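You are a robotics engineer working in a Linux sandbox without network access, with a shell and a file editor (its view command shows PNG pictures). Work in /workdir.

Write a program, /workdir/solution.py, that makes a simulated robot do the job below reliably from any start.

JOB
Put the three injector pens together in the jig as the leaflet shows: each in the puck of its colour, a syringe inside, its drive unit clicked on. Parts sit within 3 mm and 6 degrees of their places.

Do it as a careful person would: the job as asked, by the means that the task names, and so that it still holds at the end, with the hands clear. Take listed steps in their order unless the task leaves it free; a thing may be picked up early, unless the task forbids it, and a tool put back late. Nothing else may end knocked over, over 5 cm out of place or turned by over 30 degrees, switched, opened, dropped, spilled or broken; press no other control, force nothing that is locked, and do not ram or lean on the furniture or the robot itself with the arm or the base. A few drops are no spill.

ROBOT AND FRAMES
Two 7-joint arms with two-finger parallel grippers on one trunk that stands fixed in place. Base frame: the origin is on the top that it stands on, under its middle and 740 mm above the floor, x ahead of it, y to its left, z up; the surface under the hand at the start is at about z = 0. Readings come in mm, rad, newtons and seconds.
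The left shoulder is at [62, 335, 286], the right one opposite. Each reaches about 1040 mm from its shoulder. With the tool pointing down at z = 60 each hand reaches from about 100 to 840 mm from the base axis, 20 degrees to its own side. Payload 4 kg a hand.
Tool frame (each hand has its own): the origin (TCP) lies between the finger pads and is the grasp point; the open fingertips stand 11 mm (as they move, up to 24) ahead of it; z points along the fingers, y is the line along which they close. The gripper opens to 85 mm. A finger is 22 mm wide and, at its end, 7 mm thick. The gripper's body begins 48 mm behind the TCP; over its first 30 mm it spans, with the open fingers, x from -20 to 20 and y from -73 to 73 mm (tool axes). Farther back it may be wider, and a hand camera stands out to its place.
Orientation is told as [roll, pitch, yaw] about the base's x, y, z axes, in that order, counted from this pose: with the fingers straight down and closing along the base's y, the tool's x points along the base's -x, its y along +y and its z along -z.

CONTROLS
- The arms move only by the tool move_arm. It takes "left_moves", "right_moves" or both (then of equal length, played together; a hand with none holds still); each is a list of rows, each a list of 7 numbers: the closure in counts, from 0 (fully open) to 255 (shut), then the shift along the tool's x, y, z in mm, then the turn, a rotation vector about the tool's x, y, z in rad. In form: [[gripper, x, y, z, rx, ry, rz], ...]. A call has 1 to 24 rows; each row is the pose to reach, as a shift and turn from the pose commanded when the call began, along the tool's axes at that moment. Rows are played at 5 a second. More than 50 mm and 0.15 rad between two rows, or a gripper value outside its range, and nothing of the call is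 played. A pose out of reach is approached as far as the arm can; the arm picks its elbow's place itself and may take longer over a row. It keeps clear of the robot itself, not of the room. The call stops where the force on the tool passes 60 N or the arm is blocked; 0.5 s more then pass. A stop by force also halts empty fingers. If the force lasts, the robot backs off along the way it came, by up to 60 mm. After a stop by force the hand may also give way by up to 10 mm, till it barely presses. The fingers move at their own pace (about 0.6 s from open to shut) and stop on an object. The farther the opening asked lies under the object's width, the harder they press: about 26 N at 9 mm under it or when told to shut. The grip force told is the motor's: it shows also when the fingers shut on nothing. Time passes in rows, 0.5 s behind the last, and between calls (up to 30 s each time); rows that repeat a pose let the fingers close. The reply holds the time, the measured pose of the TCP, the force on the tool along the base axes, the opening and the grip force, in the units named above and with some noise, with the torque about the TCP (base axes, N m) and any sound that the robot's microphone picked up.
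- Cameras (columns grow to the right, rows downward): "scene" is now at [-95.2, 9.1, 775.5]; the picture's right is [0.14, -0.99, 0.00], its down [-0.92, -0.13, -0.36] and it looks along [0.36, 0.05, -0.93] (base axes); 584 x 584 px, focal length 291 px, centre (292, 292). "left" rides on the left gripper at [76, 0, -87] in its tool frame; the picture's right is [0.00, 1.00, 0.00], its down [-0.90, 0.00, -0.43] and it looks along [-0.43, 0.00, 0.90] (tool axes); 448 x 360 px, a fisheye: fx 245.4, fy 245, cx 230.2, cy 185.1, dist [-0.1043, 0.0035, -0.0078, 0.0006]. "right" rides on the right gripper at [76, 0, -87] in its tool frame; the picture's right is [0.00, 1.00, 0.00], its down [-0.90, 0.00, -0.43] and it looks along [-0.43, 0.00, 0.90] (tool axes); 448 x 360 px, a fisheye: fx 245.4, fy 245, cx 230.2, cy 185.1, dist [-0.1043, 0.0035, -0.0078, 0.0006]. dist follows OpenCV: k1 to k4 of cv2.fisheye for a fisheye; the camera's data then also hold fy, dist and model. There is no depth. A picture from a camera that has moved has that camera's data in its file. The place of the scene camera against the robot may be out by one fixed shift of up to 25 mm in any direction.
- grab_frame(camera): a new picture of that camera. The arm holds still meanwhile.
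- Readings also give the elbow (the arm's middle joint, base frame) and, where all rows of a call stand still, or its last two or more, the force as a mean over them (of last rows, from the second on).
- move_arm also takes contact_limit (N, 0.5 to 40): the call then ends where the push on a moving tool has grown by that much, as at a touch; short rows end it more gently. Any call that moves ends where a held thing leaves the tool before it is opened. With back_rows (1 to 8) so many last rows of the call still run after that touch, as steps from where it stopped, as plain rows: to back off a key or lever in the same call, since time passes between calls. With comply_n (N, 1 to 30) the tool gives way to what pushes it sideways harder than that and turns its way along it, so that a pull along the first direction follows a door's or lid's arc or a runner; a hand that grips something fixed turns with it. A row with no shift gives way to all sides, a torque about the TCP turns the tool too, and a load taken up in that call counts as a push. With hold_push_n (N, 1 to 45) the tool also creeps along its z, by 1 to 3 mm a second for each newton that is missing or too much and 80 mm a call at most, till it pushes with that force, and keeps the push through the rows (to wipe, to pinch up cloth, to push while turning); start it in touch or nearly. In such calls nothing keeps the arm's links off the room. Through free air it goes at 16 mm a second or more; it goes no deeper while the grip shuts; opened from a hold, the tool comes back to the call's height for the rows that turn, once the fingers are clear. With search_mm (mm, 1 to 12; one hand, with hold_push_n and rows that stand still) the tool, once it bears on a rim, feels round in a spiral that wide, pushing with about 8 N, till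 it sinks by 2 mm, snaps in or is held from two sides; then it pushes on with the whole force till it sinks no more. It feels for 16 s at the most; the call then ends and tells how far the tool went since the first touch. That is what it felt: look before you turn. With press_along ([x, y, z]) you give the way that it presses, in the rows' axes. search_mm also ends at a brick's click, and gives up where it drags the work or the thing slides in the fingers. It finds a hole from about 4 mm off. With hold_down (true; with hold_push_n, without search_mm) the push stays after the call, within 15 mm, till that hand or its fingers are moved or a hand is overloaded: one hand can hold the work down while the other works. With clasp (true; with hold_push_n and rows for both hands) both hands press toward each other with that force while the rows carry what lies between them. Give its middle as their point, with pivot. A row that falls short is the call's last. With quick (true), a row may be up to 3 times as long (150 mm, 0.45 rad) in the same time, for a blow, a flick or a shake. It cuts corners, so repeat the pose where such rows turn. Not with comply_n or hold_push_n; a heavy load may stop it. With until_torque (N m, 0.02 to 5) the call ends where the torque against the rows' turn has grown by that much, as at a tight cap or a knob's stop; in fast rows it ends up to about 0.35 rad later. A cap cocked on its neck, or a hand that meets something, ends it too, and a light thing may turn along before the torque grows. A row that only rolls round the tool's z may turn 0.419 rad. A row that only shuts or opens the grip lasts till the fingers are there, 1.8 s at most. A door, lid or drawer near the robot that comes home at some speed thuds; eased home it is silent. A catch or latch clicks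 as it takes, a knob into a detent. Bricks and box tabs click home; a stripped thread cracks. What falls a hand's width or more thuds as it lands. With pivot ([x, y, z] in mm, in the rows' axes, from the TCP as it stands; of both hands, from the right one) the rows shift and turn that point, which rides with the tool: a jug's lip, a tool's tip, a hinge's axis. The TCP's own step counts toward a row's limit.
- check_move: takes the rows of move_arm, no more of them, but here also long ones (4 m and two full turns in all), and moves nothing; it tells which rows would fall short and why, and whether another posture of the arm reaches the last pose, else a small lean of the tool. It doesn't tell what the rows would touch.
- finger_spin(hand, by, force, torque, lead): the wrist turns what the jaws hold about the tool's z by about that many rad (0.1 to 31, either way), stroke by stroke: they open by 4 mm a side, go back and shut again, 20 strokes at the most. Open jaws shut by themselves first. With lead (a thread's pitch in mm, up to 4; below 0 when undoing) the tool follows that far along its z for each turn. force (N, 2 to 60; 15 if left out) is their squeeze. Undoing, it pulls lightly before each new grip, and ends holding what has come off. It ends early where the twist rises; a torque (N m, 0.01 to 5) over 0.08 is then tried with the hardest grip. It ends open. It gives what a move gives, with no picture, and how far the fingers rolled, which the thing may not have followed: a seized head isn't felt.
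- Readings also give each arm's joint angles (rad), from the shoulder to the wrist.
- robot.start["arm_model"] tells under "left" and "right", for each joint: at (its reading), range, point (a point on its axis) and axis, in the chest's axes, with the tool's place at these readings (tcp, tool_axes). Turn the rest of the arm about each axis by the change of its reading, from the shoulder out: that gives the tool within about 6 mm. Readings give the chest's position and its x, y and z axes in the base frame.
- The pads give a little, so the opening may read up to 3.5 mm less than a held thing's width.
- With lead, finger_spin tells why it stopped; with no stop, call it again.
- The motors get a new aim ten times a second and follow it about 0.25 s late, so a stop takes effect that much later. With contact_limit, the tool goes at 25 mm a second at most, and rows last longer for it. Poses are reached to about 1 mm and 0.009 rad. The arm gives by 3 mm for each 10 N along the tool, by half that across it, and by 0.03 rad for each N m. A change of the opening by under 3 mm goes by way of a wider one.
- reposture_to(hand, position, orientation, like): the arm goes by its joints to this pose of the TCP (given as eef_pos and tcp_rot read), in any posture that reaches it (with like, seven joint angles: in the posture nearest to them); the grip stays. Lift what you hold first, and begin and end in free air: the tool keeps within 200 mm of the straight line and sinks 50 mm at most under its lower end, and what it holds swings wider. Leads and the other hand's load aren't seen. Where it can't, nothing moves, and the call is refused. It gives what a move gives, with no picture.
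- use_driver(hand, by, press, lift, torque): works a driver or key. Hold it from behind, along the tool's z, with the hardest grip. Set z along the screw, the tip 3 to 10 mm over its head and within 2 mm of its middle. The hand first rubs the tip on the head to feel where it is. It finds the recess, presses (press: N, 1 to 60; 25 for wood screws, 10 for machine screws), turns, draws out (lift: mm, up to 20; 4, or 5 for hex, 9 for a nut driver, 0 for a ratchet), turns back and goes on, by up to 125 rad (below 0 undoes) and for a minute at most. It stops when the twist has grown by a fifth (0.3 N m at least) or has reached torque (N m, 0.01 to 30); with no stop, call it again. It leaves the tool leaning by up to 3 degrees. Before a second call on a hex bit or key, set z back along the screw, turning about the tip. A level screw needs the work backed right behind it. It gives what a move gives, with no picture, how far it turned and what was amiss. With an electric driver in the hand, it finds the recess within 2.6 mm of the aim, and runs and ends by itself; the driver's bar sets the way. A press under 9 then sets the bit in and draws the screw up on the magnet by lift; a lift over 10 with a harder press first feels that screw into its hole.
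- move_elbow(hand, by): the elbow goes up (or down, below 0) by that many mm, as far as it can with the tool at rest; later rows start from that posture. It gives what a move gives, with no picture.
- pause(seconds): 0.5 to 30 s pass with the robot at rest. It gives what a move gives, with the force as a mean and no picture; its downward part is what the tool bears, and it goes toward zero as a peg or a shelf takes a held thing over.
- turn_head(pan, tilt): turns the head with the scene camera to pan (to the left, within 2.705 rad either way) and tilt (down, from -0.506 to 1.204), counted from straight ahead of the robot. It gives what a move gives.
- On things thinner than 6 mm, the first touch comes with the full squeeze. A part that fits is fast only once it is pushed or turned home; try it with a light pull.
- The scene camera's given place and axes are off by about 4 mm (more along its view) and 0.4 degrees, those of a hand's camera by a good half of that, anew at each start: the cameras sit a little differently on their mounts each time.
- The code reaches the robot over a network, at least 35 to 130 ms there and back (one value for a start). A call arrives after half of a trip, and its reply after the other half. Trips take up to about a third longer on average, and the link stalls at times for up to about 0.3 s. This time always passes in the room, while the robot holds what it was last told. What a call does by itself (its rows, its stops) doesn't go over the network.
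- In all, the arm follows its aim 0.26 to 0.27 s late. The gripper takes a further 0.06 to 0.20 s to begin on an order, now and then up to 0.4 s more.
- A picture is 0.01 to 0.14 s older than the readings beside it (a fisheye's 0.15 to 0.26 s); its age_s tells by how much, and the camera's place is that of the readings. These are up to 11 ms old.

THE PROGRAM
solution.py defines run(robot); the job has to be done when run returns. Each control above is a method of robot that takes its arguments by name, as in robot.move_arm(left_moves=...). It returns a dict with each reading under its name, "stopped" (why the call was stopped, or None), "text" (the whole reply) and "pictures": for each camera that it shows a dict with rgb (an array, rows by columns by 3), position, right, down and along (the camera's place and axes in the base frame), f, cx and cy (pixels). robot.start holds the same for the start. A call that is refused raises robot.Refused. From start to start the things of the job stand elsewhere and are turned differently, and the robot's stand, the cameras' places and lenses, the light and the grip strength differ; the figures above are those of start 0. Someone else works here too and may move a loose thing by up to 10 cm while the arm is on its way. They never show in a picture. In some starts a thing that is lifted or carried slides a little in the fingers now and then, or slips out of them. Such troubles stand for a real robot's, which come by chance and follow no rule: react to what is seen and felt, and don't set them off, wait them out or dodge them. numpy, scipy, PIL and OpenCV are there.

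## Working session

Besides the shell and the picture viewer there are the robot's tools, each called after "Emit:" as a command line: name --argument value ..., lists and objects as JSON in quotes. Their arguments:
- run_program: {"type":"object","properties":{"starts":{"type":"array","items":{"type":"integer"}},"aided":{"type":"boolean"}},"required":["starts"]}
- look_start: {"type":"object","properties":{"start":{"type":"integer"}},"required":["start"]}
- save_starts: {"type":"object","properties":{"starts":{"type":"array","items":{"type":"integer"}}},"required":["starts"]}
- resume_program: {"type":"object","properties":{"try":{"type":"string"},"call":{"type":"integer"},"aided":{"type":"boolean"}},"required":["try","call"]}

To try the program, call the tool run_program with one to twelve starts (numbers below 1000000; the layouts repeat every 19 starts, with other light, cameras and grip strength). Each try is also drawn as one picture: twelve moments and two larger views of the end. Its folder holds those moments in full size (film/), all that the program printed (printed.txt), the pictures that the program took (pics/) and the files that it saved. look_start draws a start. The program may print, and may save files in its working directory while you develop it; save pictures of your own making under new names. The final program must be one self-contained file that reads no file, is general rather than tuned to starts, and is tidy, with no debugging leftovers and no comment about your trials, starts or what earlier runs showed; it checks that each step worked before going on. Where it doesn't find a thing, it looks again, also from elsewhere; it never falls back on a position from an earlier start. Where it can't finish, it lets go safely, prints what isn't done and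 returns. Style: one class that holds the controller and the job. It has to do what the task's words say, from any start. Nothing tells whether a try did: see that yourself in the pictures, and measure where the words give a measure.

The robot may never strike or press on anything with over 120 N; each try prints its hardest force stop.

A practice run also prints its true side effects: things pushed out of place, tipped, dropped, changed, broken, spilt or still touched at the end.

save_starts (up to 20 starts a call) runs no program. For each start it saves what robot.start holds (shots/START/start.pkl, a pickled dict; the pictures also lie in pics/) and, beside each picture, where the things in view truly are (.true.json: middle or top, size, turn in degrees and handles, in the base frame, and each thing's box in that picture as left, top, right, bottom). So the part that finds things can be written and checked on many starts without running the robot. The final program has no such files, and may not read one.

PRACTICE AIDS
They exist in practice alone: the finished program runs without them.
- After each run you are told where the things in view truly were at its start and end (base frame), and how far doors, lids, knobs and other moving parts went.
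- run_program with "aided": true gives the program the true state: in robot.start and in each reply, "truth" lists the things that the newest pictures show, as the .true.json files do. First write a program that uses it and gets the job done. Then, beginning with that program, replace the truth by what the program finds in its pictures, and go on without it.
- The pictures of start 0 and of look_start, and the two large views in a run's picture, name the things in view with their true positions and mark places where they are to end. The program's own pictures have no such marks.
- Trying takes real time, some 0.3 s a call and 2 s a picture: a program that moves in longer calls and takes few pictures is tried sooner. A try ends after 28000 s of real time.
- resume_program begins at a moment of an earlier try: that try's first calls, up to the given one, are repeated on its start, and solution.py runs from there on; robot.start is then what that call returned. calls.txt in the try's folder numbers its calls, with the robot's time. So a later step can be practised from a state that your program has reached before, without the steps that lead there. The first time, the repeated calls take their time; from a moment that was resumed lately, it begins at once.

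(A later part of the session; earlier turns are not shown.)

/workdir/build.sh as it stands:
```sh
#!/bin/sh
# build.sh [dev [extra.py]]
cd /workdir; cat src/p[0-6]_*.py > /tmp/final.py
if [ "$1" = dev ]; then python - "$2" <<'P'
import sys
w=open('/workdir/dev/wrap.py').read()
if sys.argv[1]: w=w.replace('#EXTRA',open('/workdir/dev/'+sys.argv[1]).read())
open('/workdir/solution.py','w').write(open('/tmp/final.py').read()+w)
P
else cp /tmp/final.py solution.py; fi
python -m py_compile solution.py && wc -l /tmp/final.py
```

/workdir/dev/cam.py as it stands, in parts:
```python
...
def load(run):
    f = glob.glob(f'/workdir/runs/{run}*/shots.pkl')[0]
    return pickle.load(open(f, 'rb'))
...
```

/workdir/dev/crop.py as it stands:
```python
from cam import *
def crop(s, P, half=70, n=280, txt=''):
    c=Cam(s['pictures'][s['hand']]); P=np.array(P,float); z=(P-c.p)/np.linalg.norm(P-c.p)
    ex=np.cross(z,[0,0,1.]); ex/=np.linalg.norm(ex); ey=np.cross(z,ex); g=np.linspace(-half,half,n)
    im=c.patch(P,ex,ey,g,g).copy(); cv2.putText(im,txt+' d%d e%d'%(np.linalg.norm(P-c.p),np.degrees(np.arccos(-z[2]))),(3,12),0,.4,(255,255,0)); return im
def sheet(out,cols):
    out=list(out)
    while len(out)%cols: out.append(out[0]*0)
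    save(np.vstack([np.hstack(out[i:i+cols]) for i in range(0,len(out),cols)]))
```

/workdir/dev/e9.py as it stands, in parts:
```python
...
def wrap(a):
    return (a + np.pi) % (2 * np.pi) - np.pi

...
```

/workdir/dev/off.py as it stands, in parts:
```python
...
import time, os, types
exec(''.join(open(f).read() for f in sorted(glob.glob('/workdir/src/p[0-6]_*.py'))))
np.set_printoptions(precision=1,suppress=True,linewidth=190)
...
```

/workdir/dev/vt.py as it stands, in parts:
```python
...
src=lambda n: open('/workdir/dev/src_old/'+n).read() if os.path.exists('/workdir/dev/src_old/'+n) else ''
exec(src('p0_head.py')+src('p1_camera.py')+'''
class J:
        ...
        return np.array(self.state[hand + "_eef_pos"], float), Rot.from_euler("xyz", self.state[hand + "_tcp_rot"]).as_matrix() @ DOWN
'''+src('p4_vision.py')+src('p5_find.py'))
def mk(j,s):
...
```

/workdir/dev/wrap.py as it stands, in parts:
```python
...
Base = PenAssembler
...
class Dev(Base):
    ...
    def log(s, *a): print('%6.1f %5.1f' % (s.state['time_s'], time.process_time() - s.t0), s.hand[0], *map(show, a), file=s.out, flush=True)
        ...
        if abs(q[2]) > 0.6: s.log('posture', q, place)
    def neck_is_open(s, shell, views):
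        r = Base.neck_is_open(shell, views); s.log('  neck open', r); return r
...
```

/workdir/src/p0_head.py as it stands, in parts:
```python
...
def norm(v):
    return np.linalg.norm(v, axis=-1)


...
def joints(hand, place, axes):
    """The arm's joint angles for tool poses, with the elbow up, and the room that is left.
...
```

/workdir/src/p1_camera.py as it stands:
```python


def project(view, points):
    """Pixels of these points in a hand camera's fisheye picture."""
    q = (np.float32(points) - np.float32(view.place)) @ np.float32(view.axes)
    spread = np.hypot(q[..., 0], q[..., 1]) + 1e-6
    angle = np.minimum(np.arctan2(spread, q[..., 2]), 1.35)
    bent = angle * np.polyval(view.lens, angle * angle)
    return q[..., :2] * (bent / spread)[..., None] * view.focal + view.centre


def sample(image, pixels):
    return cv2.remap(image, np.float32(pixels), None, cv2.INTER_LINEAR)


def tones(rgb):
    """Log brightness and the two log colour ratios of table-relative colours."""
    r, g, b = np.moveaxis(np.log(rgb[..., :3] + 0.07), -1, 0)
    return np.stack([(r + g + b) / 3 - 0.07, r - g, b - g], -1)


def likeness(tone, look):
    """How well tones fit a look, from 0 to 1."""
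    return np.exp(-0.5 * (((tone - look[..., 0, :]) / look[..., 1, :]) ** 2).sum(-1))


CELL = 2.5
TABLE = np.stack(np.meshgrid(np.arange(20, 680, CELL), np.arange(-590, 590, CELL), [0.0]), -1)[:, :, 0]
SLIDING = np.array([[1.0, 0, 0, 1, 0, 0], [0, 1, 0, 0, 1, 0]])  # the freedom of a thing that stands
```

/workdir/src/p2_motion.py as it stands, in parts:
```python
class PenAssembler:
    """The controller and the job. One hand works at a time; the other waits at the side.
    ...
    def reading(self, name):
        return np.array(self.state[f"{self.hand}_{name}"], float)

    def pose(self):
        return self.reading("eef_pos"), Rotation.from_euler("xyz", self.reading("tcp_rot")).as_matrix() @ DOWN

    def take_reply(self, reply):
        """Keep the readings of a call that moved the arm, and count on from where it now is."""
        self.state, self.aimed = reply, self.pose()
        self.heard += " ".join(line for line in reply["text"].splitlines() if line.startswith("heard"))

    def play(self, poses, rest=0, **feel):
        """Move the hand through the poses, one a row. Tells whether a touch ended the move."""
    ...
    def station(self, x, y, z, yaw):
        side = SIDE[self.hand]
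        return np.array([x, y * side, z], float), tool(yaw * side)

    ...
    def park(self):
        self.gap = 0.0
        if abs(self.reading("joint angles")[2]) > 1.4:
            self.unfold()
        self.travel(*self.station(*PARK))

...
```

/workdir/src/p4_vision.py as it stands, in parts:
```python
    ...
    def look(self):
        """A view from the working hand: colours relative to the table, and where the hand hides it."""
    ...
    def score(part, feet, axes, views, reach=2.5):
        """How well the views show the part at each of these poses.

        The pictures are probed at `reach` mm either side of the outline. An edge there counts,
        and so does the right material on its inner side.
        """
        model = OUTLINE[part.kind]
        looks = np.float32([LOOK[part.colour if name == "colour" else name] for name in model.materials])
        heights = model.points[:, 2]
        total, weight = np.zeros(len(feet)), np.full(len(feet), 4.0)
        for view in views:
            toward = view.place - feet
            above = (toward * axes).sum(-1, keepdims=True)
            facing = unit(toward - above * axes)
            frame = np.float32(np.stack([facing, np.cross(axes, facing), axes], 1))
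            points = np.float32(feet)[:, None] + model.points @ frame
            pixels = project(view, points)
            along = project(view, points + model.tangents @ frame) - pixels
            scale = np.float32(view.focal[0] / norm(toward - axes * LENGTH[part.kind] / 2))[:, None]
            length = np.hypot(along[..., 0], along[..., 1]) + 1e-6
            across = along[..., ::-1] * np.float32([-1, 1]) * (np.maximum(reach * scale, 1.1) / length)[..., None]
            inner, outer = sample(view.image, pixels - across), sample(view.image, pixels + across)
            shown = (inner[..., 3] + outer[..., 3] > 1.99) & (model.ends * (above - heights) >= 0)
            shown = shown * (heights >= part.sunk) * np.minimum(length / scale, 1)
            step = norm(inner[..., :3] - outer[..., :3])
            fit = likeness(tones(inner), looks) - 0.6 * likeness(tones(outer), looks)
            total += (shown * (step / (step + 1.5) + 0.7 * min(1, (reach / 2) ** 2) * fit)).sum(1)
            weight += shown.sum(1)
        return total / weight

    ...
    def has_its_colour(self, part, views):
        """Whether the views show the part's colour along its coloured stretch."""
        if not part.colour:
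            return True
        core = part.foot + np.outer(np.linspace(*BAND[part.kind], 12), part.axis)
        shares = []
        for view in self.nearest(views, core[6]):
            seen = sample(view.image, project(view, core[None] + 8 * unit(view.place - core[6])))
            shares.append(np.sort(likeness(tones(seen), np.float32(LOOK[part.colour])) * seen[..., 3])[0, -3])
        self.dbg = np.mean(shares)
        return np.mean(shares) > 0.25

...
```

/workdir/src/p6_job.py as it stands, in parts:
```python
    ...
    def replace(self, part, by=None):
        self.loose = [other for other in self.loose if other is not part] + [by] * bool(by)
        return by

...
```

```bash
cd /workdir; python - <<'E'
def edit(file,*pairs):
    f=open('/workdir/src/'+file).read()
    for a,b in pairs:
        assert a in f, a
        f=f.replace(a,b)
    open('/workdir/src/'+file,'w').write(f)
open('/workdir/dev/ed.py','w').write('''def edit(file,*pairs):
    f=open('/workdir/src/'+file).read()
    for a,b in pairs:
        assert f.count(a)==1, (f.count(a),a)
        f=f.replace(a,b)
    open('/workdir/src/'+file,'w').write(f)
def between(file,a,b,new):
    f=open('/workdir/src/'+file).read(); i=f.index(a); j=f.index(b,i+1) if b else len(f)
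    open('/workdir/src/'+file,'w').write(f[:i]+new+f[j:])
''')
edit('p0_head.py',("    return np.linalg.norm(v, axis=-1)\n","    return np.sqrt(np.einsum(\"...i,...i\", v, v))\n"))
edit('p1_camera.py',("    return np.exp(-0.5 * (((tone - look[..., 0, :]) / look[..., 1, :]) ** 2).sum(-1))","    return np.exp(-0.5 * norm((tone - look[..., 0, :]) / look[..., 1, :]) ** 2)"),
('''    r, g, b = np.moveaxis(np.log(rgb[..., :3] + 0.07), -1, 0)
    return np.stack([(r + g + b) / 3 - 0.07, r - g, b - g], -1)''','''    r, g, b = (np.log(rgb[..., channel] + 0.07) for channel in range(3))
    return np.stack([(r + g + b) / 3 - 0.07, r - g, b - g], -1)'''),
('''    spread = np.hypot(q[..., 0], q[..., 1]) + 1e-6''','''    spread = norm(q[..., :2]) + 1e-6'''))
edit('p4_vision.py',("length = np.hypot(along[..., 0], along[..., 1]) + 1e-6","length = norm(along) + 1e-6"),("        self.dbg = np.mean(shares)\n",""))
E
./build.sh dev
```

```text
1225 /tmp/final.py
```

Emit:
run_program --starts '[0]' --aided true

```text
start 0: the program ran to its end; ended at 32 s after 13 calls; force stops 0; side effects: none; picture: runs/017_start0/film.png
truly, at the start (base frame, mm): orange pen shell middle [286.0, 232.0, 57.0], turned 111.0 degrees; filled pen syringe middle [326.0, 322.0, 52.0], turned 111.0 degrees; teal pen shell middle [221.0, 206.0, 57.0], turned 111.0 degrees; filled pen syringe middle [261.0, 297.0, 52.0], turned 111.0 degrees; purple pen shell middle [352.0, 257.0, 57.0], turned 111.0 degrees; filled pen syringe middle [196.0, 271.0, 52.0], turned 111.0 degrees; orange drive unit middle [151.0, -21.0, 37.0], turned 106.0 degrees; teal drive unit middle [251.0, -147.0, 37.0], turned 139.0 degrees; purple drive unit middle [302.0, -98.0, 47.0], turned 151.0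 degrees; leaflet middle [530.0, -5.0, 133.0], turned -92.0 degrees; drive unit board middle [300.0, -230.0, 12.0], turned -90.0 degrees; shell board middle [274.0, 264.0, 24.0], turned -69.0 degrees
truly, at the end (base frame, mm): orange pen shell middle [286.0, 232.0, 57.0], turned 111.0 degrees; filled pen syringe middle [326.0, 322.0, 52.0], turned 111.0 degrees; teal pen shell middle [221.0, 206.0, 57.0], turned 111.0 degrees; filled pen syringe middle [261.0, 297.0, 52.0], turned 111.0 degrees; purple pen shell middle [352.0, 257.0, 57.0], turned 111.0 degrees; filled pen syringe middle [196.0, 271.0, 52.0], turned 111.0 degrees; orange drive unit middle [151.0, -21.0, 37.0], turned 106.0 degrees; teal drive unit middle [251.0, -147.0, 37.0], turned 139.0 degrees; purple drive unit middle [302.0, -98.0, 47.0], turned 151.0 degrees; leaflet middle [530.0, -5.0, 133.0], turned -92.0 degrees; drive unit board middle [300.0, -230.0, 12.0], turned -90.0 degrees; shell board middle [274.0, 264.0, 24.0], turned -69.0 degrees; test vial middle [370.0, 803.0, 39.0], turned 90.0 degrees
Trying again: the arm fell short of its aim
Trying again: the arm fell short of its aim
Trying again: the arm fell short of its aim
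While getting clear: the arm fell short of its aim
While getting clear: the arm fell short of its aim
Not fitted: orange shell, teal shell, purple shell, orange syringe, teal syringe, purple syringe, orange drive, teal drive, purple drive
```

```bash
cd /workdir/runs/017_start0; cut -c1-220 log.txt | head -20; cut -c1-300 calls.txt | head
```

```text
   9.9   0.0 l MISHAP begin () None RuntimeError('the arm fell short of its aim') ['begin', 'park', 'travel', 'travel', 'play']
  11.6   0.0 l    >> left hand out of reach, approached as far as the arm can: row 4 (row 4: joint 6 at its end (1 is at the shoulder); short by 8.0 mm and 0.0 rad)
  26.1   0.1 l    >> left hand out of reach, approached as far as the arm can: row 11 (row 11: the arm would meet the other arm; short by 24.0 mm and 0.14 rad)
  26.9   0.1 l    >> left hand out of reach, approached as far as the arm can: row 1 (row 1: the arm would meet the other arm; short by 10.0 mm and 0.0 rad)
  31.5   0.1 l END 0
1 1.2 s move_arm
2 5.4 s reposture_to
3 9.9 s move_arm
4 11.6 s move_arm
5 15.5 s move_arm
6 16.9 s move_arm
7 18.7 s move_arm
8 18.7 s grab_frame
9 23.3 s move_arm
10 23.4 s grab_frame
```

```bash
cd /workdir/dev; cat > t3.py <<'E'
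from off import *
st=pickle.load(open('../shots/0/start.pkl','rb'))
class R:
    start=st; Refused=ValueError
    def move_arm(s,**k): print(np.array(k['left_moves']).round(2)); raise SystemExit
j=PenAssembler(R()); j.aimed=j.station(400,560,380,5.2); q=joints('left',*j.aimed); print(q[0].round(2).tolist(),q[1]); j.state=dict(st); j.state['left_joint angles']=q[0]
np.set_printoptions(precision=2); j.park()
E
python t3.py
```

```text
[-0.59, 0.23, 0.0, 1.36, -0.0, 1.55, -1.46] 0.9450515340672542
[[255.     1.78  -0.1    0.     0.     0.     0.03]
 [255.     6.76  -0.44   0.     0.     0.     0.1 ]
 [255.    13.96  -1.03   0.     0.     0.     0.2 ]
 [255.    21.95  -1.83   0.     0.     0.     0.32]
 [255.    29.13  -2.69   0.     0.     0.     0.42]
 [255.    34.1   -3.36   0.     0.     0.     0.49]
 [255.    35.87  -3.61   0.     0.     0.     0.52]
 [255.    35.87  -3.61  12.45   0.     0.     0.52]
 [255.    35.87  -3.61  42.5    0.     0.     0.52]
 [255.    35.87  -3.61  72.55   0.     0.     0.52]
 [255.    35.87  -3.61  85.     0.     0.     0.52]
 [255.    35.87  -3.61  85.     0.     0.     0.52]]
```

```bash
cd /workdir; python - <<'E'
w=open('dev/wrap.py').read()
w=w.replace('''    def neck_is_open''','''    def play(s, poses, rest=0, **feel):
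        poses = list(poses); q = s.reading('joint angles')
        try: return Base.play(s, poses, rest, **feel)
        except RuntimeError:
            s.log('play failed', len(poses), 'from', poses[0][0], 'to', poses[-1][0], 'at', s.pose()[0], 'q', q, s.reading('joint angles'), 'want', joints(s.hand, *poses[min(19, len(poses) - 1)])[0]); raise
    def neck_is_open''')
open('dev/wrap.py','w').write(w)
E
./build.sh dev
```

```text
1225 /tmp/final.py
```

Emit:
resume_program --try "017_start0" --call 0 --aided true

```text
refused: call: 1 to 13 in that try
```

Emit:
resume_program --try "017_start0" --call 1 --aided true

```text
start 0: the program ran to its end; ended at 31 s after 12 calls; force stops 0; side effects: none; picture: runs/018_start0/film.png
truly, at the start (base frame, mm): orange pen shell middle [286.0, 232.0, 57.0], turned 111.0 degrees; filled pen syringe middle [326.0, 322.0, 52.0], turned 111.0 degrees; teal pen shell middle [221.0, 206.0, 57.0], turned 111.0 degrees; filled pen syringe middle [261.0, 297.0, 52.0], turned 111.0 degrees; purple pen shell middle [352.0, 257.0, 57.0], turned 111.0 degrees; filled pen syringe middle [196.0, 271.0, 52.0], turned 111.0 degrees; orange drive unit middle [151.0, -21.0, 37.0], turned 106.0 degrees; teal drive unit middle [251.0, -147.0, 37.0], turned 139.0 degrees; purple drive unit middle [302.0, -98.0, 47.0], turned 151.0 degrees; leaflet middle [530.0, -5.0, 133.0], turned -92.0 degrees; drive unit board middle [300.0, -230.0, 12.0], turned -90.0 degrees; shell board middle [274.0, 264.0, 24.0], turned -69.0 degrees
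truly, at the end (base frame, mm): orange pen shell middle [286.0, 232.0, 57.0], turned 111.0 degrees; filled pen syringe middle [326.0, 322.0, 52.0], turned 111.0 degrees; teal pen shell middle [221.0, 206.0, 57.0], turned 111.0 degrees; filled pen syringe middle [261.0, 297.0, 52.0], turned 111.0 degrees; purple pen shell middle [352.0, 257.0, 57.0], turned 111.0 degrees; filled pen syringe middle [196.0, 271.0, 52.0], turned 111.0 degrees; orange drive unit middle [151.0, -21.0, 37.0], turned 106.0 degrees; teal drive unit middle [251.0, -147.0, 37.0], turned 139.0 degrees; purple drive unit middle [302.0, -98.0, 47.0], turned 151.0 degrees; leaflet middle [530.0, -5.0, 133.0], turned -92.0 degrees; test vial middle [370.0, 803.0, 39.0], turned 90.0 degrees; test vial middle [305.0, 803.0, 39.0], turned 90.0 degrees; test vial middle [240.0, 803.0, 39.0], turned 90.0 degrees; test vial middle [370.0, 865.0, 39.0], turned 90.0 degrees; test vial middle [305.0, 865.0, 39.0], turned 90.0 degrees; drive unit board middle [300.0, -230.0, 12.0], turned -90.0 degrees
Trying again: the arm fell short of its aim
Trying again: the arm fell short of its aim
Trying again: the arm fell short of its aim
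Not fitted: orange shell, teal shell, purple shell, orange syringe, teal syringe, purple syringe, orange drive, teal drive, purple drive
```

```bash
cd /workdir/runs; d=$(ls -d */ | tail -1); echo $d; cut -c1-260 $d/log.txt | head -8
```

```text
018_start0/
  10.7   0.0 l play failed 23 from [511.2 435.4 379.7] to [380. 590. 295.] at [476.3 750.4 367.8] q [-0.6  0.2  0.   1.4 -0.   1.6 -1.4] [-0.8  0.8 -0.2  0.5  0.1  1.9  0.3] want [-0.7  0.2  0.   1.4 -0.   1.5 -0.9]
  10.7   0.0 l MISHAP begin () None RuntimeError('the arm fell short of its aim') ['begin', 'park', 'travel', 'travel', 'play', 'play']
  12.2   0.0 l    >> left hand out of reach, approached as far as the arm can: row 4 (row 4: joint 6 at its end (1 is at the shoulder); short by 11.0 mm and 0.0 rad)
  16.2   0.0 l play failed 16 from [475.1 747.9 367.8] to [380. 590. 295.] at [376.1 589.4 333.4] q [-0.8  0.8 -0.   0.2  0.   2.1  0.3] [-0.6  0.2  0.1  1.5 -0.   1.4 -0.8] want [-0.7  0.3  0.   1.6  0.   1.3 -0.9]
  24.0   0.1 l play failed 23 from [379.2 588.1 383.5] to [450. 250. 295.] at [455.7 249.4 282.4] q [-0.6  0.3  0.2  1.6 -0.   1.3 -0.8] [-0.1  0.3 -0.4  1.6  0.1  1.2 -0.3] want [ 0.2  0.2  0.   1.4 -0.   1.5 -0.2]
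  31.1   0.1 l END 0
```

```bash
cd /workdir/dev; python - <<'E'
from ed import *
edit('p2_motion.py',("        self.state, self.aimed = reply, self.pose()\n","        self.state = reply\n        self.aimed = self.pose()\n"))
E
../build.sh dev
```

```text
1226 /tmp/final.py
```

Emit:
run_program --starts '[0]' --aided true

```text
start 0: the program ran to its end; ended at 640 s after 264 calls; force stops 0; side effects: none; picture: runs/019_start0/film.png
truly, at the start (base frame, mm): orange pen shell middle [286.0, 232.0, 57.0], turned 111.0 degrees; filled pen syringe middle [326.0, 322.0, 52.0], turned 111.0 degrees; teal pen shell middle [221.0, 206.0, 57.0], turned 111.0 degrees; filled pen syringe middle [261.0, 297.0, 52.0], turned 111.0 degrees; purple pen shell middle [352.0, 257.0, 57.0], turned 111.0 degrees; filled pen syringe middle [196.0, 271.0, 52.0], turned 111.0 degrees; orange drive unit middle [151.0, -21.0, 37.0], turned 106.0 degrees; teal drive unit middle [251.0, -147.0, 37.0], turned 139.0 degrees; purple drive unit middle [302.0, -98.0, 47.0], turned 151.0 degrees; leaflet middle [530.0, -5.0, 133.0], turned -92.0 degrees; drive unit board middle [300.0, -230.0, 12.0], turned -90.0 degrees; shell board middle [274.0, 264.0, 24.0], turned -69.0 degrees
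truly, at the end (base frame, mm): orange pen shell middle [286.0, 232.0, 57.0], turned 111.0 degrees; filled pen syringe middle [326.0, 322.0, 52.0], turned 111.0 degrees; teal pen shell middle [221.0, 206.0, 57.0], turned 111.0 degrees; filled pen syringe middle [261.0, 297.0, 52.0], turned 111.0 degrees; purple pen shell middle [352.0, 257.0, 57.0], turned 111.0 degrees; filled pen syringe middle [196.0, 271.0, 52.0], turned 111.0 degrees; orange drive unit middle [151.0, -21.0, 37.0], turned 106.0 degrees; teal drive unit middle [305.0, -315.0, 37.0], turned 158.0 degrees; purple drive unit middle [418.0, -186.0, 11.0], turned -179.0 degrees; spacer sleeve middle [260.0, -795.0, 35.0], turned 90.0 degrees; spacer sleeve middle [205.0, -795.0, 35.0], turned 90.0 degrees; spacer sleeve middle [260.0, -855.0, 35.0], turned 90.0 degrees; spacer sleeve middle [205.0, -855.0, 35.0], turned 90.0 degrees; spacer board middle [150.0, -825.0, 16.0], turned -90.0 degrees; shell board middle [274.0, 264.0, 24.0], turned -69.0 degrees
Trying again: stopped in row 13 (right hand): the held thing left the tool; the commanded pose is now the measured one
Trying again: no way to grip the drive
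Trying again: no way to grip the drive
Trying again: the arm fell short of its aim
Trying again: the arm fell short of its aim
Trying again: the arm fell short of its aim
Trying again: the arm fell short of its aim
Trying again: the arm fell short of its aim
Trying again: the arm fell short of its aim
Trying again: the arm fell short of its aim
Trying again: the arm fell short of its aim
Trying again: the arm fell short of its aim
Trying again: the arm fell short of its aim
Trying again: the arm fell short of its aim
Trying again: the arm fell short of its aim
Trying again: the arm fell short of its aim
Trying again: the arm fell short of its aim
Trying again: the arm fell short of its aim
Trying again: the arm fell short of its aim
Trying again: the arm fell short of its aim
Trying again: the arm fell short of its aim
While getting clear: the arm fell short of its aim
Not fitted: orange shell, teal shell, purple shell, orange syringe, teal syringe, purple syringe, orange drive, teal drive, purple drive
```

```bash
cd /workdir/runs; d=$(ls -d */ | tail -1); echo $d; cut -c1-200 $d/log.txt | head -120
```

```text
019_start0/
  59.5   2.8 r    >> right hand out of reach, approached as far as the arm can: row 1
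  84.5   4.2 r    >> right hand out of reach, approached as far as the arm can: row 1
  85.5   4.2 r posture [-0.1  0.3  0.8  1.6 -0.2  1.3 -0.6] [ 380. -590.  295.]
  97.6   4.3 l    >> left hand out of reach, approached as far as the arm can: row 1
 123.7   5.2 l    >> left hand out of reach, approached as far as the arm can: row 1
 138.4  21.4 l SURVEY #0-18 leaflet [435.   0.] -2 slabs [268.7   0.6]-90 [275. 265.]21 [ 300.  -227.5]1 fitted 0
 138.4  21.4 l      <odr [150.  -20.7  37. ] s0.47> err[-1.   0.3  0. ] tilt 0/0
 138.4  21.4 l      <tdr [ 250.3 -146.5   37. ] s0.44> err[-0.7  0.5  0. ] tilt 0/0
 138.4  21.4 l      <pdr [301.1 -97.   47. ] s0.51> err[-0.9  1.   0. ] tilt 0/0
 138.4  21.4 l      <osh [285.9 232.4  57. ] s0.29> err[-0.1  0.4  0. ] tilt 0/0
 138.4  21.4 l      <tsh [220.5 206.8  57. ] s0.30> err[-0.5  0.8  0. ] tilt 0/0
 138.4  21.4 l      <psh [351.6 258.3  57. ] s0.30> err[-0.4  1.3  0. ] tilt 0/0
 138.4  21.4 l      <sy [260.4 297.5  52. ] s0.37> err[-0.6  0.5  0. ] tilt 0/0
 138.4  21.4 l      <sy [195.2 272.2  52. ] s0.35> err[-0.8  1.2  0. ] tilt 0/0
 138.4  21.4 l      <sy [325.3 323.1  52. ] s0.33> err[-0.7  1.1  0. ] tilt 0/0
 138.4  21.6 l PICK <tdr [ 250.3 -146.5   37. ] s0.44> left cost 2.8 pitch 15 contact [0. 0. 5.] s 60 lean 15
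 164.3  21.7 l   measure #18 <tdr [ 249.8 -146.5   37. ] s0.59> d [-0.4  0.1  0. ] err[-1.2  0.5  0. ] tilt 0/0
 167.7  21.8 l   measure #19 <tdr [ 249.8 -146.7   37. ] s0.57> d [ 0.  -0.3  0. ] err[-1.2  0.3  0. ] tilt 0/0
 175.3  21.9 l   held #20 <tdr [ 304.1 -314.2   78.1] ax(0.01 -0.01 1.00) s0.51> dfoot [-1.3  1.1  0.5] daxis [ 0.3 -0.6  0.1] err[-0.9  0.8 -0.9] tilt 1/0 gap 20.6
 181.7  22.0 l set_down None -> <tdr [ 303.7 -313.8   37. ] s0.55>
 181.7  22.3 l PICK <pdr [301.1 -97.   47. ] s0.51> right cost 3.3 pitch 0 contact [0. 0. 5.] s 60 lean 0
 202.1  22.4 r   measure #22 <pdr [302.1 -96.6  47. ] s0.55> d [1.  0.4 0. ] err[0.1 1.4 0. ] tilt 0/0
 205.8  22.5 r   measure #23 <pdr [302.  -96.6  47. ] s0.53> d [-0.1 -0.   0. ] err[-0.   1.4  0. ] tilt 0/0
 212.1  22.6 r    >> heard: thud
 212.1  22.6 r    >> stopped in row 13 (right hand): the held thing left the tool
 212.1  22.6 r play failed 20 from [302.4 -96.8 139.6] to [ 500.6 -315.   105.4] at [ 452.3 -226.9  199.5] q [ 0.8  0.4  0.   2.1 -0.   0.6 -0. ] [ 0.4  0.3  0.2  1.8 -0.1  1.   0.1] want [ 0.   0.6  
 212.1  22.6 r MISHAP make_room () None RuntimeError('stopped in row 13 (right hand): the held thing left the tool; the commanded pose is now the measured one') ['make_room', 'move_aside', 'w', 'set_d
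 220.8  22.6 r    >> right hand out of reach, approached as far as the arm can: row 1
 232.7  22.7 r    >> right hand out of reach, approached as far as the arm can: row 1
 280.8  23.8 r    >> right hand out of reach, approached as far as the arm can: row 1
 318.3  24.9 l    >> left hand out of reach, approached as far as the arm can: row 1
 333.1  39.1 l SURVEY #24-42 leaflet [435.    2.5] -2 slabs [268.7   0.6]-90 [275. 265.]21 [ 300.  -227.5]1 fitted 0
 333.1  39.1 l      <odr [150.1 -20.6  37. ] s0.47> err[-0.9  0.4  0. ] tilt 0/0
 333.1  39.1 l      <tdr [ 303.9 -313.9   37. ] s0.43> err[-1.1  1.1  0. ] tilt 0/0
 333.1  39.1 l      <pdr [ 417.3 -184.9   10.9] ax(0.04 -1.00 -0.02) s0.56> err[-0.7  1.1 -0.1] tilt 91/90
 333.1  39.1 l      <osh [285.8 232.2  57. ] s0.29> err[-0.2  0.2  0. ] tilt 0/0
 333.1  39.1 l      <tsh [220.4 206.8  57. ] s0.30> err[-0.6  0.8  0. ] tilt 0/0
 333.1  39.1 l      <psh [351.3 258.3  57. ] s0.27> err[-0.7  1.3  0. ] tilt 0/0
 333.1  39.1 l      <sy [194.9 272.6  52. ] s0.36> err[-1.1  1.6  0. ] tilt 0/0
 333.1  39.1 l      <sy [259.8 297.1  52. ] s0.35> err[-1.2  0.1  0. ] tilt 0/0
 333.1  39.1 l      <sy [325.3 323.4  52. ] s0.34> err[-0.7  1.4  0. ] tilt 0/0
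 355.7  39.2 l    >> left hand out of reach, approached as far as the arm can: row 1
 382.5  39.3 r    >> right hand out of reach, approached as far as the arm can: row 1
 383.4  40.2 r inspect #44 <pdr [ 417.3 -184.9   10.9] ax(0.04 -1.00 -0.02) s0.56> <pdr [ 417.3 -184.8   11.1] ax(0.03 -1.00 0.00) s0.62> err[-0.7  1.2  0.1] tilt 90/90
 383.4  41.4 r MISHAP make_room () None RuntimeError('no way to grip the drive') ['make_room', 'move_aside']
 393.2  41.5 r    >> right hand out of reach, approached as far as the arm can: row 1
 394.1  41.5 r posture [-0.   0.2  0.8  1.7 -0.2  1.3 -0.6] [ 363.3 -568.1  295. ]
 450.0  42.6 r    >> right hand out of reach, approached as far as the arm can: row 1
 487.3  43.6 l    >> left hand out of reach, approached as far as the arm can: row 1
 502.0  58.5 l SURVEY #45-63 leaflet [435.    2.5] -2 slabs [268.7   0.6]-90 [275. 265.]21 [ 300.  -227.5]-1 fitted 0
 502.0  58.5 l      <odr [150.1 -20.5  37. ] s0.46> err[-0.9  0.5  0. ] tilt 0/0
 502.0  58.5 l      <tdr [ 303.9 -314.1   37. ] s0.40> err[-1.1  0.9  0. ] tilt 0/0
 502.0  58.5 l      <pdr [ 417.3 -185.    10.5] ax(0.02 -1.00 -0.01) s0.56> err[-0.7  1.  -0.5] tilt 91/90
 502.0  58.5 l      <osh [285.1 234.3  57. ] s0.28> err[-0.9  2.3  0. ] tilt 0/0
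 502.0  58.5 l      <tsh [220.2 206.9  57. ] s0.28> err[-0.8  0.9  0. ] tilt 0/0
 502.0  58.5 l      <psh [350.9 258.5  57. ] s0.28> err[-1.1  1.5  0. ] tilt 0/0
 502.0  58.5 l      <sy [195.  272.7  52. ] s0.35> err[-1.   1.7  0. ] tilt 0/0
 502.0  58.5 l      <sy [260.2 297.8  52. ] s0.32> err[-0.8  0.8  0. ] tilt 0/0
 502.0  58.5 l      <sy [325.3 323.1  52. ] s0.32> err[-0.7  1.1  0. ] tilt 0/0
 526.1  58.5 l    >> left hand out of reach, approached as far as the arm can: row 1
 551.1  59.5 r inspect #65 <pdr [ 417.3 -185.    10.5] ax(0.02 -1.00 -0.01) s0.56> <pdr [ 417.2 -185.2   10.5] ax(0.03 -1.00 0.01) s0.61> err[-0.8  0.8 -0.5] tilt 89/90
 551.1  60.8 r MISHAP make_room () None RuntimeError('no way to grip the drive') ['make_room', 'move_aside']
 560.5  60.8 r    >> right hand out of reach, approached as far as the arm can: row 1
 574.4  61.0 r    >> right hand out of reach, approached as far as the arm can: row 1 (row 1: joint 4 at its end (1 is at the shoulder); short by 4.0 mm and 0.0 rad)
 574.4  61.0 r play failed 32 from [333.6 274.  295. ] to [334.6 275.8 295. ] at [333.6 273.9 292.5] q [ 1.1  1.1 -0.2  0.1  0.2  2.   0.3] [ 1.1  1.1 -0.2  0.1  0.2  2.   0.3] want [ 1.1  1.1  0.   0
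 575.1  61.0 r    >> right hand out of reach, approached as far as the arm can: row 1 (row 1: joint 4 at its end (1 is at the shoulder); short by 10.0 mm and 0.0 rad)
 575.1  61.0 r play failed 4 from [333.6 273.9 305. ] to [333.6 273.9 342.5] at [333.4 273.8 294.5] q [ 1.1  1.1 -0.2  0.1  0.2  2.   0.3] [ 1.1  1.1 -0.2  0.   0.2  2.   0.3] want [1.1 1.  0.  0.1 0.
 575.9  61.0 r    >> right hand out of reach, approached as far as the arm can: row 1 (row 1: joint 4 at its end (1 is at the shoulder); short by 10.0 mm and 0.0 rad)
 575.9  61.0 r play failed 4 from [333.4 273.8 307. ] to [333.4 273.8 344.5] at [333.4 273.6 296.9] q [ 1.1  1.1 -0.2  0.   0.2  2.   0.3] [ 1.1  1.1 -0.2  0.   0.2  2.   0.3] want [1.1 1.  0.  0.1 0.
 581.9  61.0 r    >> right hand out of reach, approached as far as the arm can: row 3 (row 3: joint 4, 6 at its end (1 is at the shoulder); short by 15.0 mm and 0.035 rad)
 581.9  61.0 r play failed 4 from [333.4 273.6 309.4] to [333.4 273.6 346.9] at [333.3 272.2 320.5] q [ 1.1  1.1 -0.2  0.   0.2  2.   0.3] [ 1.1  1.1 -0.2  0.   0.2  2.   0.3] want [1.1 1.  0.  0.1 0.
 587.9  61.0 r    >> right hand out of reach, approached as far as the arm can: row 2 (row 2: joint 4, 6 at its end (1 is at the shoulder); short by 14.0 mm and 0.017 rad)
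 587.9  61.0 r play failed 4 from [333.3 272.2 333. ] to [333.3 272.2 370.5] at [332.7 271.3 331. ] q [ 1.1  1.1 -0.2  0.   0.2  2.   0.3] [ 1.1  1.1 -0.1  0.   0.1  2.   0.3] want [1.1 1.  0.  0.1 0.
 593.6  61.0 r    >> right hand out of reach, approached as far as the arm can: row 2 (row 2: joint 4, 6 at its end (1 is at the shoulder); short by 15.0 mm and 0.017 rad)
 593.6  61.0 r play failed 4 from [332.7 271.3 343.5] to [332.7 271.3 381. ] at [331.8 270.5 341.5] q [ 1.1  1.1 -0.1  0.   0.1  2.   0.3] [ 1.1  1.  -0.   0.   0.   2.   0.3] want [1.1 1.  0.  0.1 0.
 599.1  61.0 r    >> right hand out of reach, approached as far as the arm can: row 2 (row 2: joint 4, 6 at its end (1 is at the shoulder); short by 15.0 mm and 0.017 rad)
 599.1  61.0 r play failed 4 from [331.8 270.5 354. ] to [331.8 270.5 391.5] at [329.1 270.5 351.9] q [ 1.1  1.  -0.   0.   0.   2.   0.3] [ 1.1  1.   0.   0.  -0.   2.   0.3] want [1.1 0.9 0.  0.1 0.
 604.8  61.0 r    >> right hand out of reach, approached as far as the arm can: row 2 (row 2: joint 4, 6 at its end (1 is at the shoulder); short by 14.0 mm and 0.017 rad)
 604.8  61.0 r play failed 4 from [329.1 270.5 364.4] to [329.1 270.5 401.9] at [329.6 269.  362.7] q [ 1.1  1.   0.   0.  -0.   2.   0.3] [ 1.1  1.   0.1  0.  -0.1  2.   0.3] want [1.2 0.9 0.  0.1 0.
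 609.9  61.0 r    >> right hand out of reach, approached as far as the arm can: row 2 (row 2: joint 4, 6 at its end (1 is at the shoulder); short by 8.0 mm and 0.017 rad)
 609.9  61.0 r play failed 4 from [329.6 269.  375.2] to [329.6 269.  412.7] at [329.5 267.6 378.6] q [ 1.1  1.   0.1  0.  -0.1  2.   0.3] [ 1.1  1.   0.2  0.  -0.2  2.   0.3] want [1.2 0.9 0.  0.1 0.
 615.1  61.0 r    >> right hand out of reach, approached as far as the arm can: row 2 (row 2: joint 4, 6 at its end (1 is at the shoulder); short by 14.0 mm and 0.017 rad)
 615.1  61.0 r play failed 4 from [329.5 267.6 391.1] to [329.5 267.6 428.6] at [328.8 265.9 389.5] q [ 1.1  1.   0.2  0.  -0.2  2.   0.3] [ 1.1  1.   0.2  0.  -0.2  2.   0.3] want [1.1 0.9 0.  0.1 0.
 620.0  61.0 r    >> right hand out of reach, approached as far as the arm can: row 2 (row 2: joint 4, 6 at its end (1 is at the shoulder); short by 14.0 mm and 0.017 rad)
 620.0  61.0 r play failed 4 from [328.8 265.9 402. ] to [328.8 265.9 439.5] at [328.6 264.1 400. ] q [ 1.1  1.   0.2  0.  -0.2  2.   0.3] [ 1.1  0.9  0.3  0.  -0.3  2.   0.3] want [1.1 0.9 0.  0.1 0.
 620.8  61.0 r    >> right hand out of reach, approached as far as the arm can: row 1 (row 1: joint 4 at its end (1 is at the shoulder); short by 12.0 mm and 0.0 rad)
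 620.8  61.0 r play failed 4 from [328.6 264.1 412.5] to [328.6 264.1 450. ] at [328.8 263.9 400.4] q [ 1.1  0.9  0.3  0.  -0.3  2.   0.3] [ 1.1  0.9  0.3  0.  -0.3  2.   0.3] want [1.1 0.9 0.  0.1 0.
 621.5  61.0 r    >> right hand out of reach, approached as far as the arm can: row 1 (row 1: joint 4 at its end (1 is at the shoulder); short by 13.0 mm and 0.0 rad)
 621.5  61.0 r play failed 4 from [328.8 263.9 412.9] to [328.8 263.9 450.4] at [328.8 264.  400.3] q [ 1.1  0.9  0.3  0.  -0.3  2.   0.3] [ 1.1  0.9  0.3  0.  -0.3  2.   0.3] want [ 1.1  0.9  0.   0.
 622.3  61.0 r    >> right hand out of reach, approached as far as the arm can: row 1 (row 1: joint 4 at its end (1 is at the shoulder); short by 13.0 mm and 0.0 rad)
 622.3  61.0 r play failed 4 from [328.8 264.  412.8] to [328.8 264.  450.3] at [328.8 264.  400.3] q [ 1.1  0.9  0.3  0.  -0.3  2.   0.3] [ 1.1  0.9  0.3  0.  -0.3  2.   0.3] want [ 1.1  0.9  0.   0.
 623.1  61.0 r    >> right hand out of reach, approached as far as the arm can: row 1 (row 1: joint 4 at its end (1 is at the shoulder); short by 13.0 mm and 0.0 rad)
 623.1  61.0 r play failed 4 from [328.8 264.  412.8] to [328.8 264.  450.3] at [328.8 264.  400.3] q [ 1.1  0.9  0.3  0.  -0.3  2.   0.3] [ 1.1  0.9  0.3  0.  -0.3  2.   0.3] want [ 1.1  0.9  0.   0.
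 623.9  61.0 r    >> right hand out of reach, approached as far as the arm can: row 1 (row 1: joint 4 at its end (1 is at the shoulder); short by 13.0 mm and 0.0 rad)
 623.9  61.0 r play failed 4 from [328.8 264.  412.8] to [328.8 264.  450.3] at [328.8 264.  400.3] q [ 1.1  0.9  0.3  0.  -0.3  2.   0.3] [ 1.1  0.9  0.3  0.  -0.3  2.   0.3] want [ 1.1  0.9  0.   0.
 624.6  61.0 r    >> right hand out of reach, approached as far as the arm can: row 1 (row 1: joint 4 at its end (1 is at the shoulder); short by 11.0 mm and 0.0 rad)
 624.6  61.1 r play failed 4 from [328.8 264.  412.8] to [328.8 264.  450.3] at [328.9 262.9 401.6] q [ 1.1  0.9  0.3  0.  -0.3  2.   0.3] [ 1.1  0.9  0.3  0.  -0.3  2.   0.3] want [ 1.1  0.9  0.   0.
 625.4  61.1 r    >> right hand out of reach, approached as far as the arm can: row 1 (row 1: joint 4 at its end (1 is at the shoulder); short by 11.0 mm and 0.0 rad)
 625.4  61.1 r play failed 4 from [328.9 262.9 414.1] to [328.9 262.9 451.6] at [327.7 262.6 403.6] q [ 1.1  0.9  0.3  0.  -0.3  2.   0.3] [ 1.1  0.9  0.3  0.  -0.3  2.   0.3] want [ 1.1  0.9  0.   0.
 626.2  61.1 r    >> right hand out of reach, approached as far as the arm can: row 1 (row 1: joint 4 at its end (1 is at the shoulder); short by 13.0 mm and 0.0 rad)
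 626.2  61.1 r play failed 4 from [327.7 262.6 416.1] to [327.7 262.6 453.6] at [327.9 262.6 403.3] q [ 1.1  0.9  0.3  0.  -0.3  2.   0.3] [ 1.1  0.9  0.3  0.  -0.3  2.   0.3] want [ 1.1  0.9  0.   0.
 638.8  61.1 r    >> right hand out of reach, approached as far as the arm can: row 1
 639.7  61.1 r END 0
```

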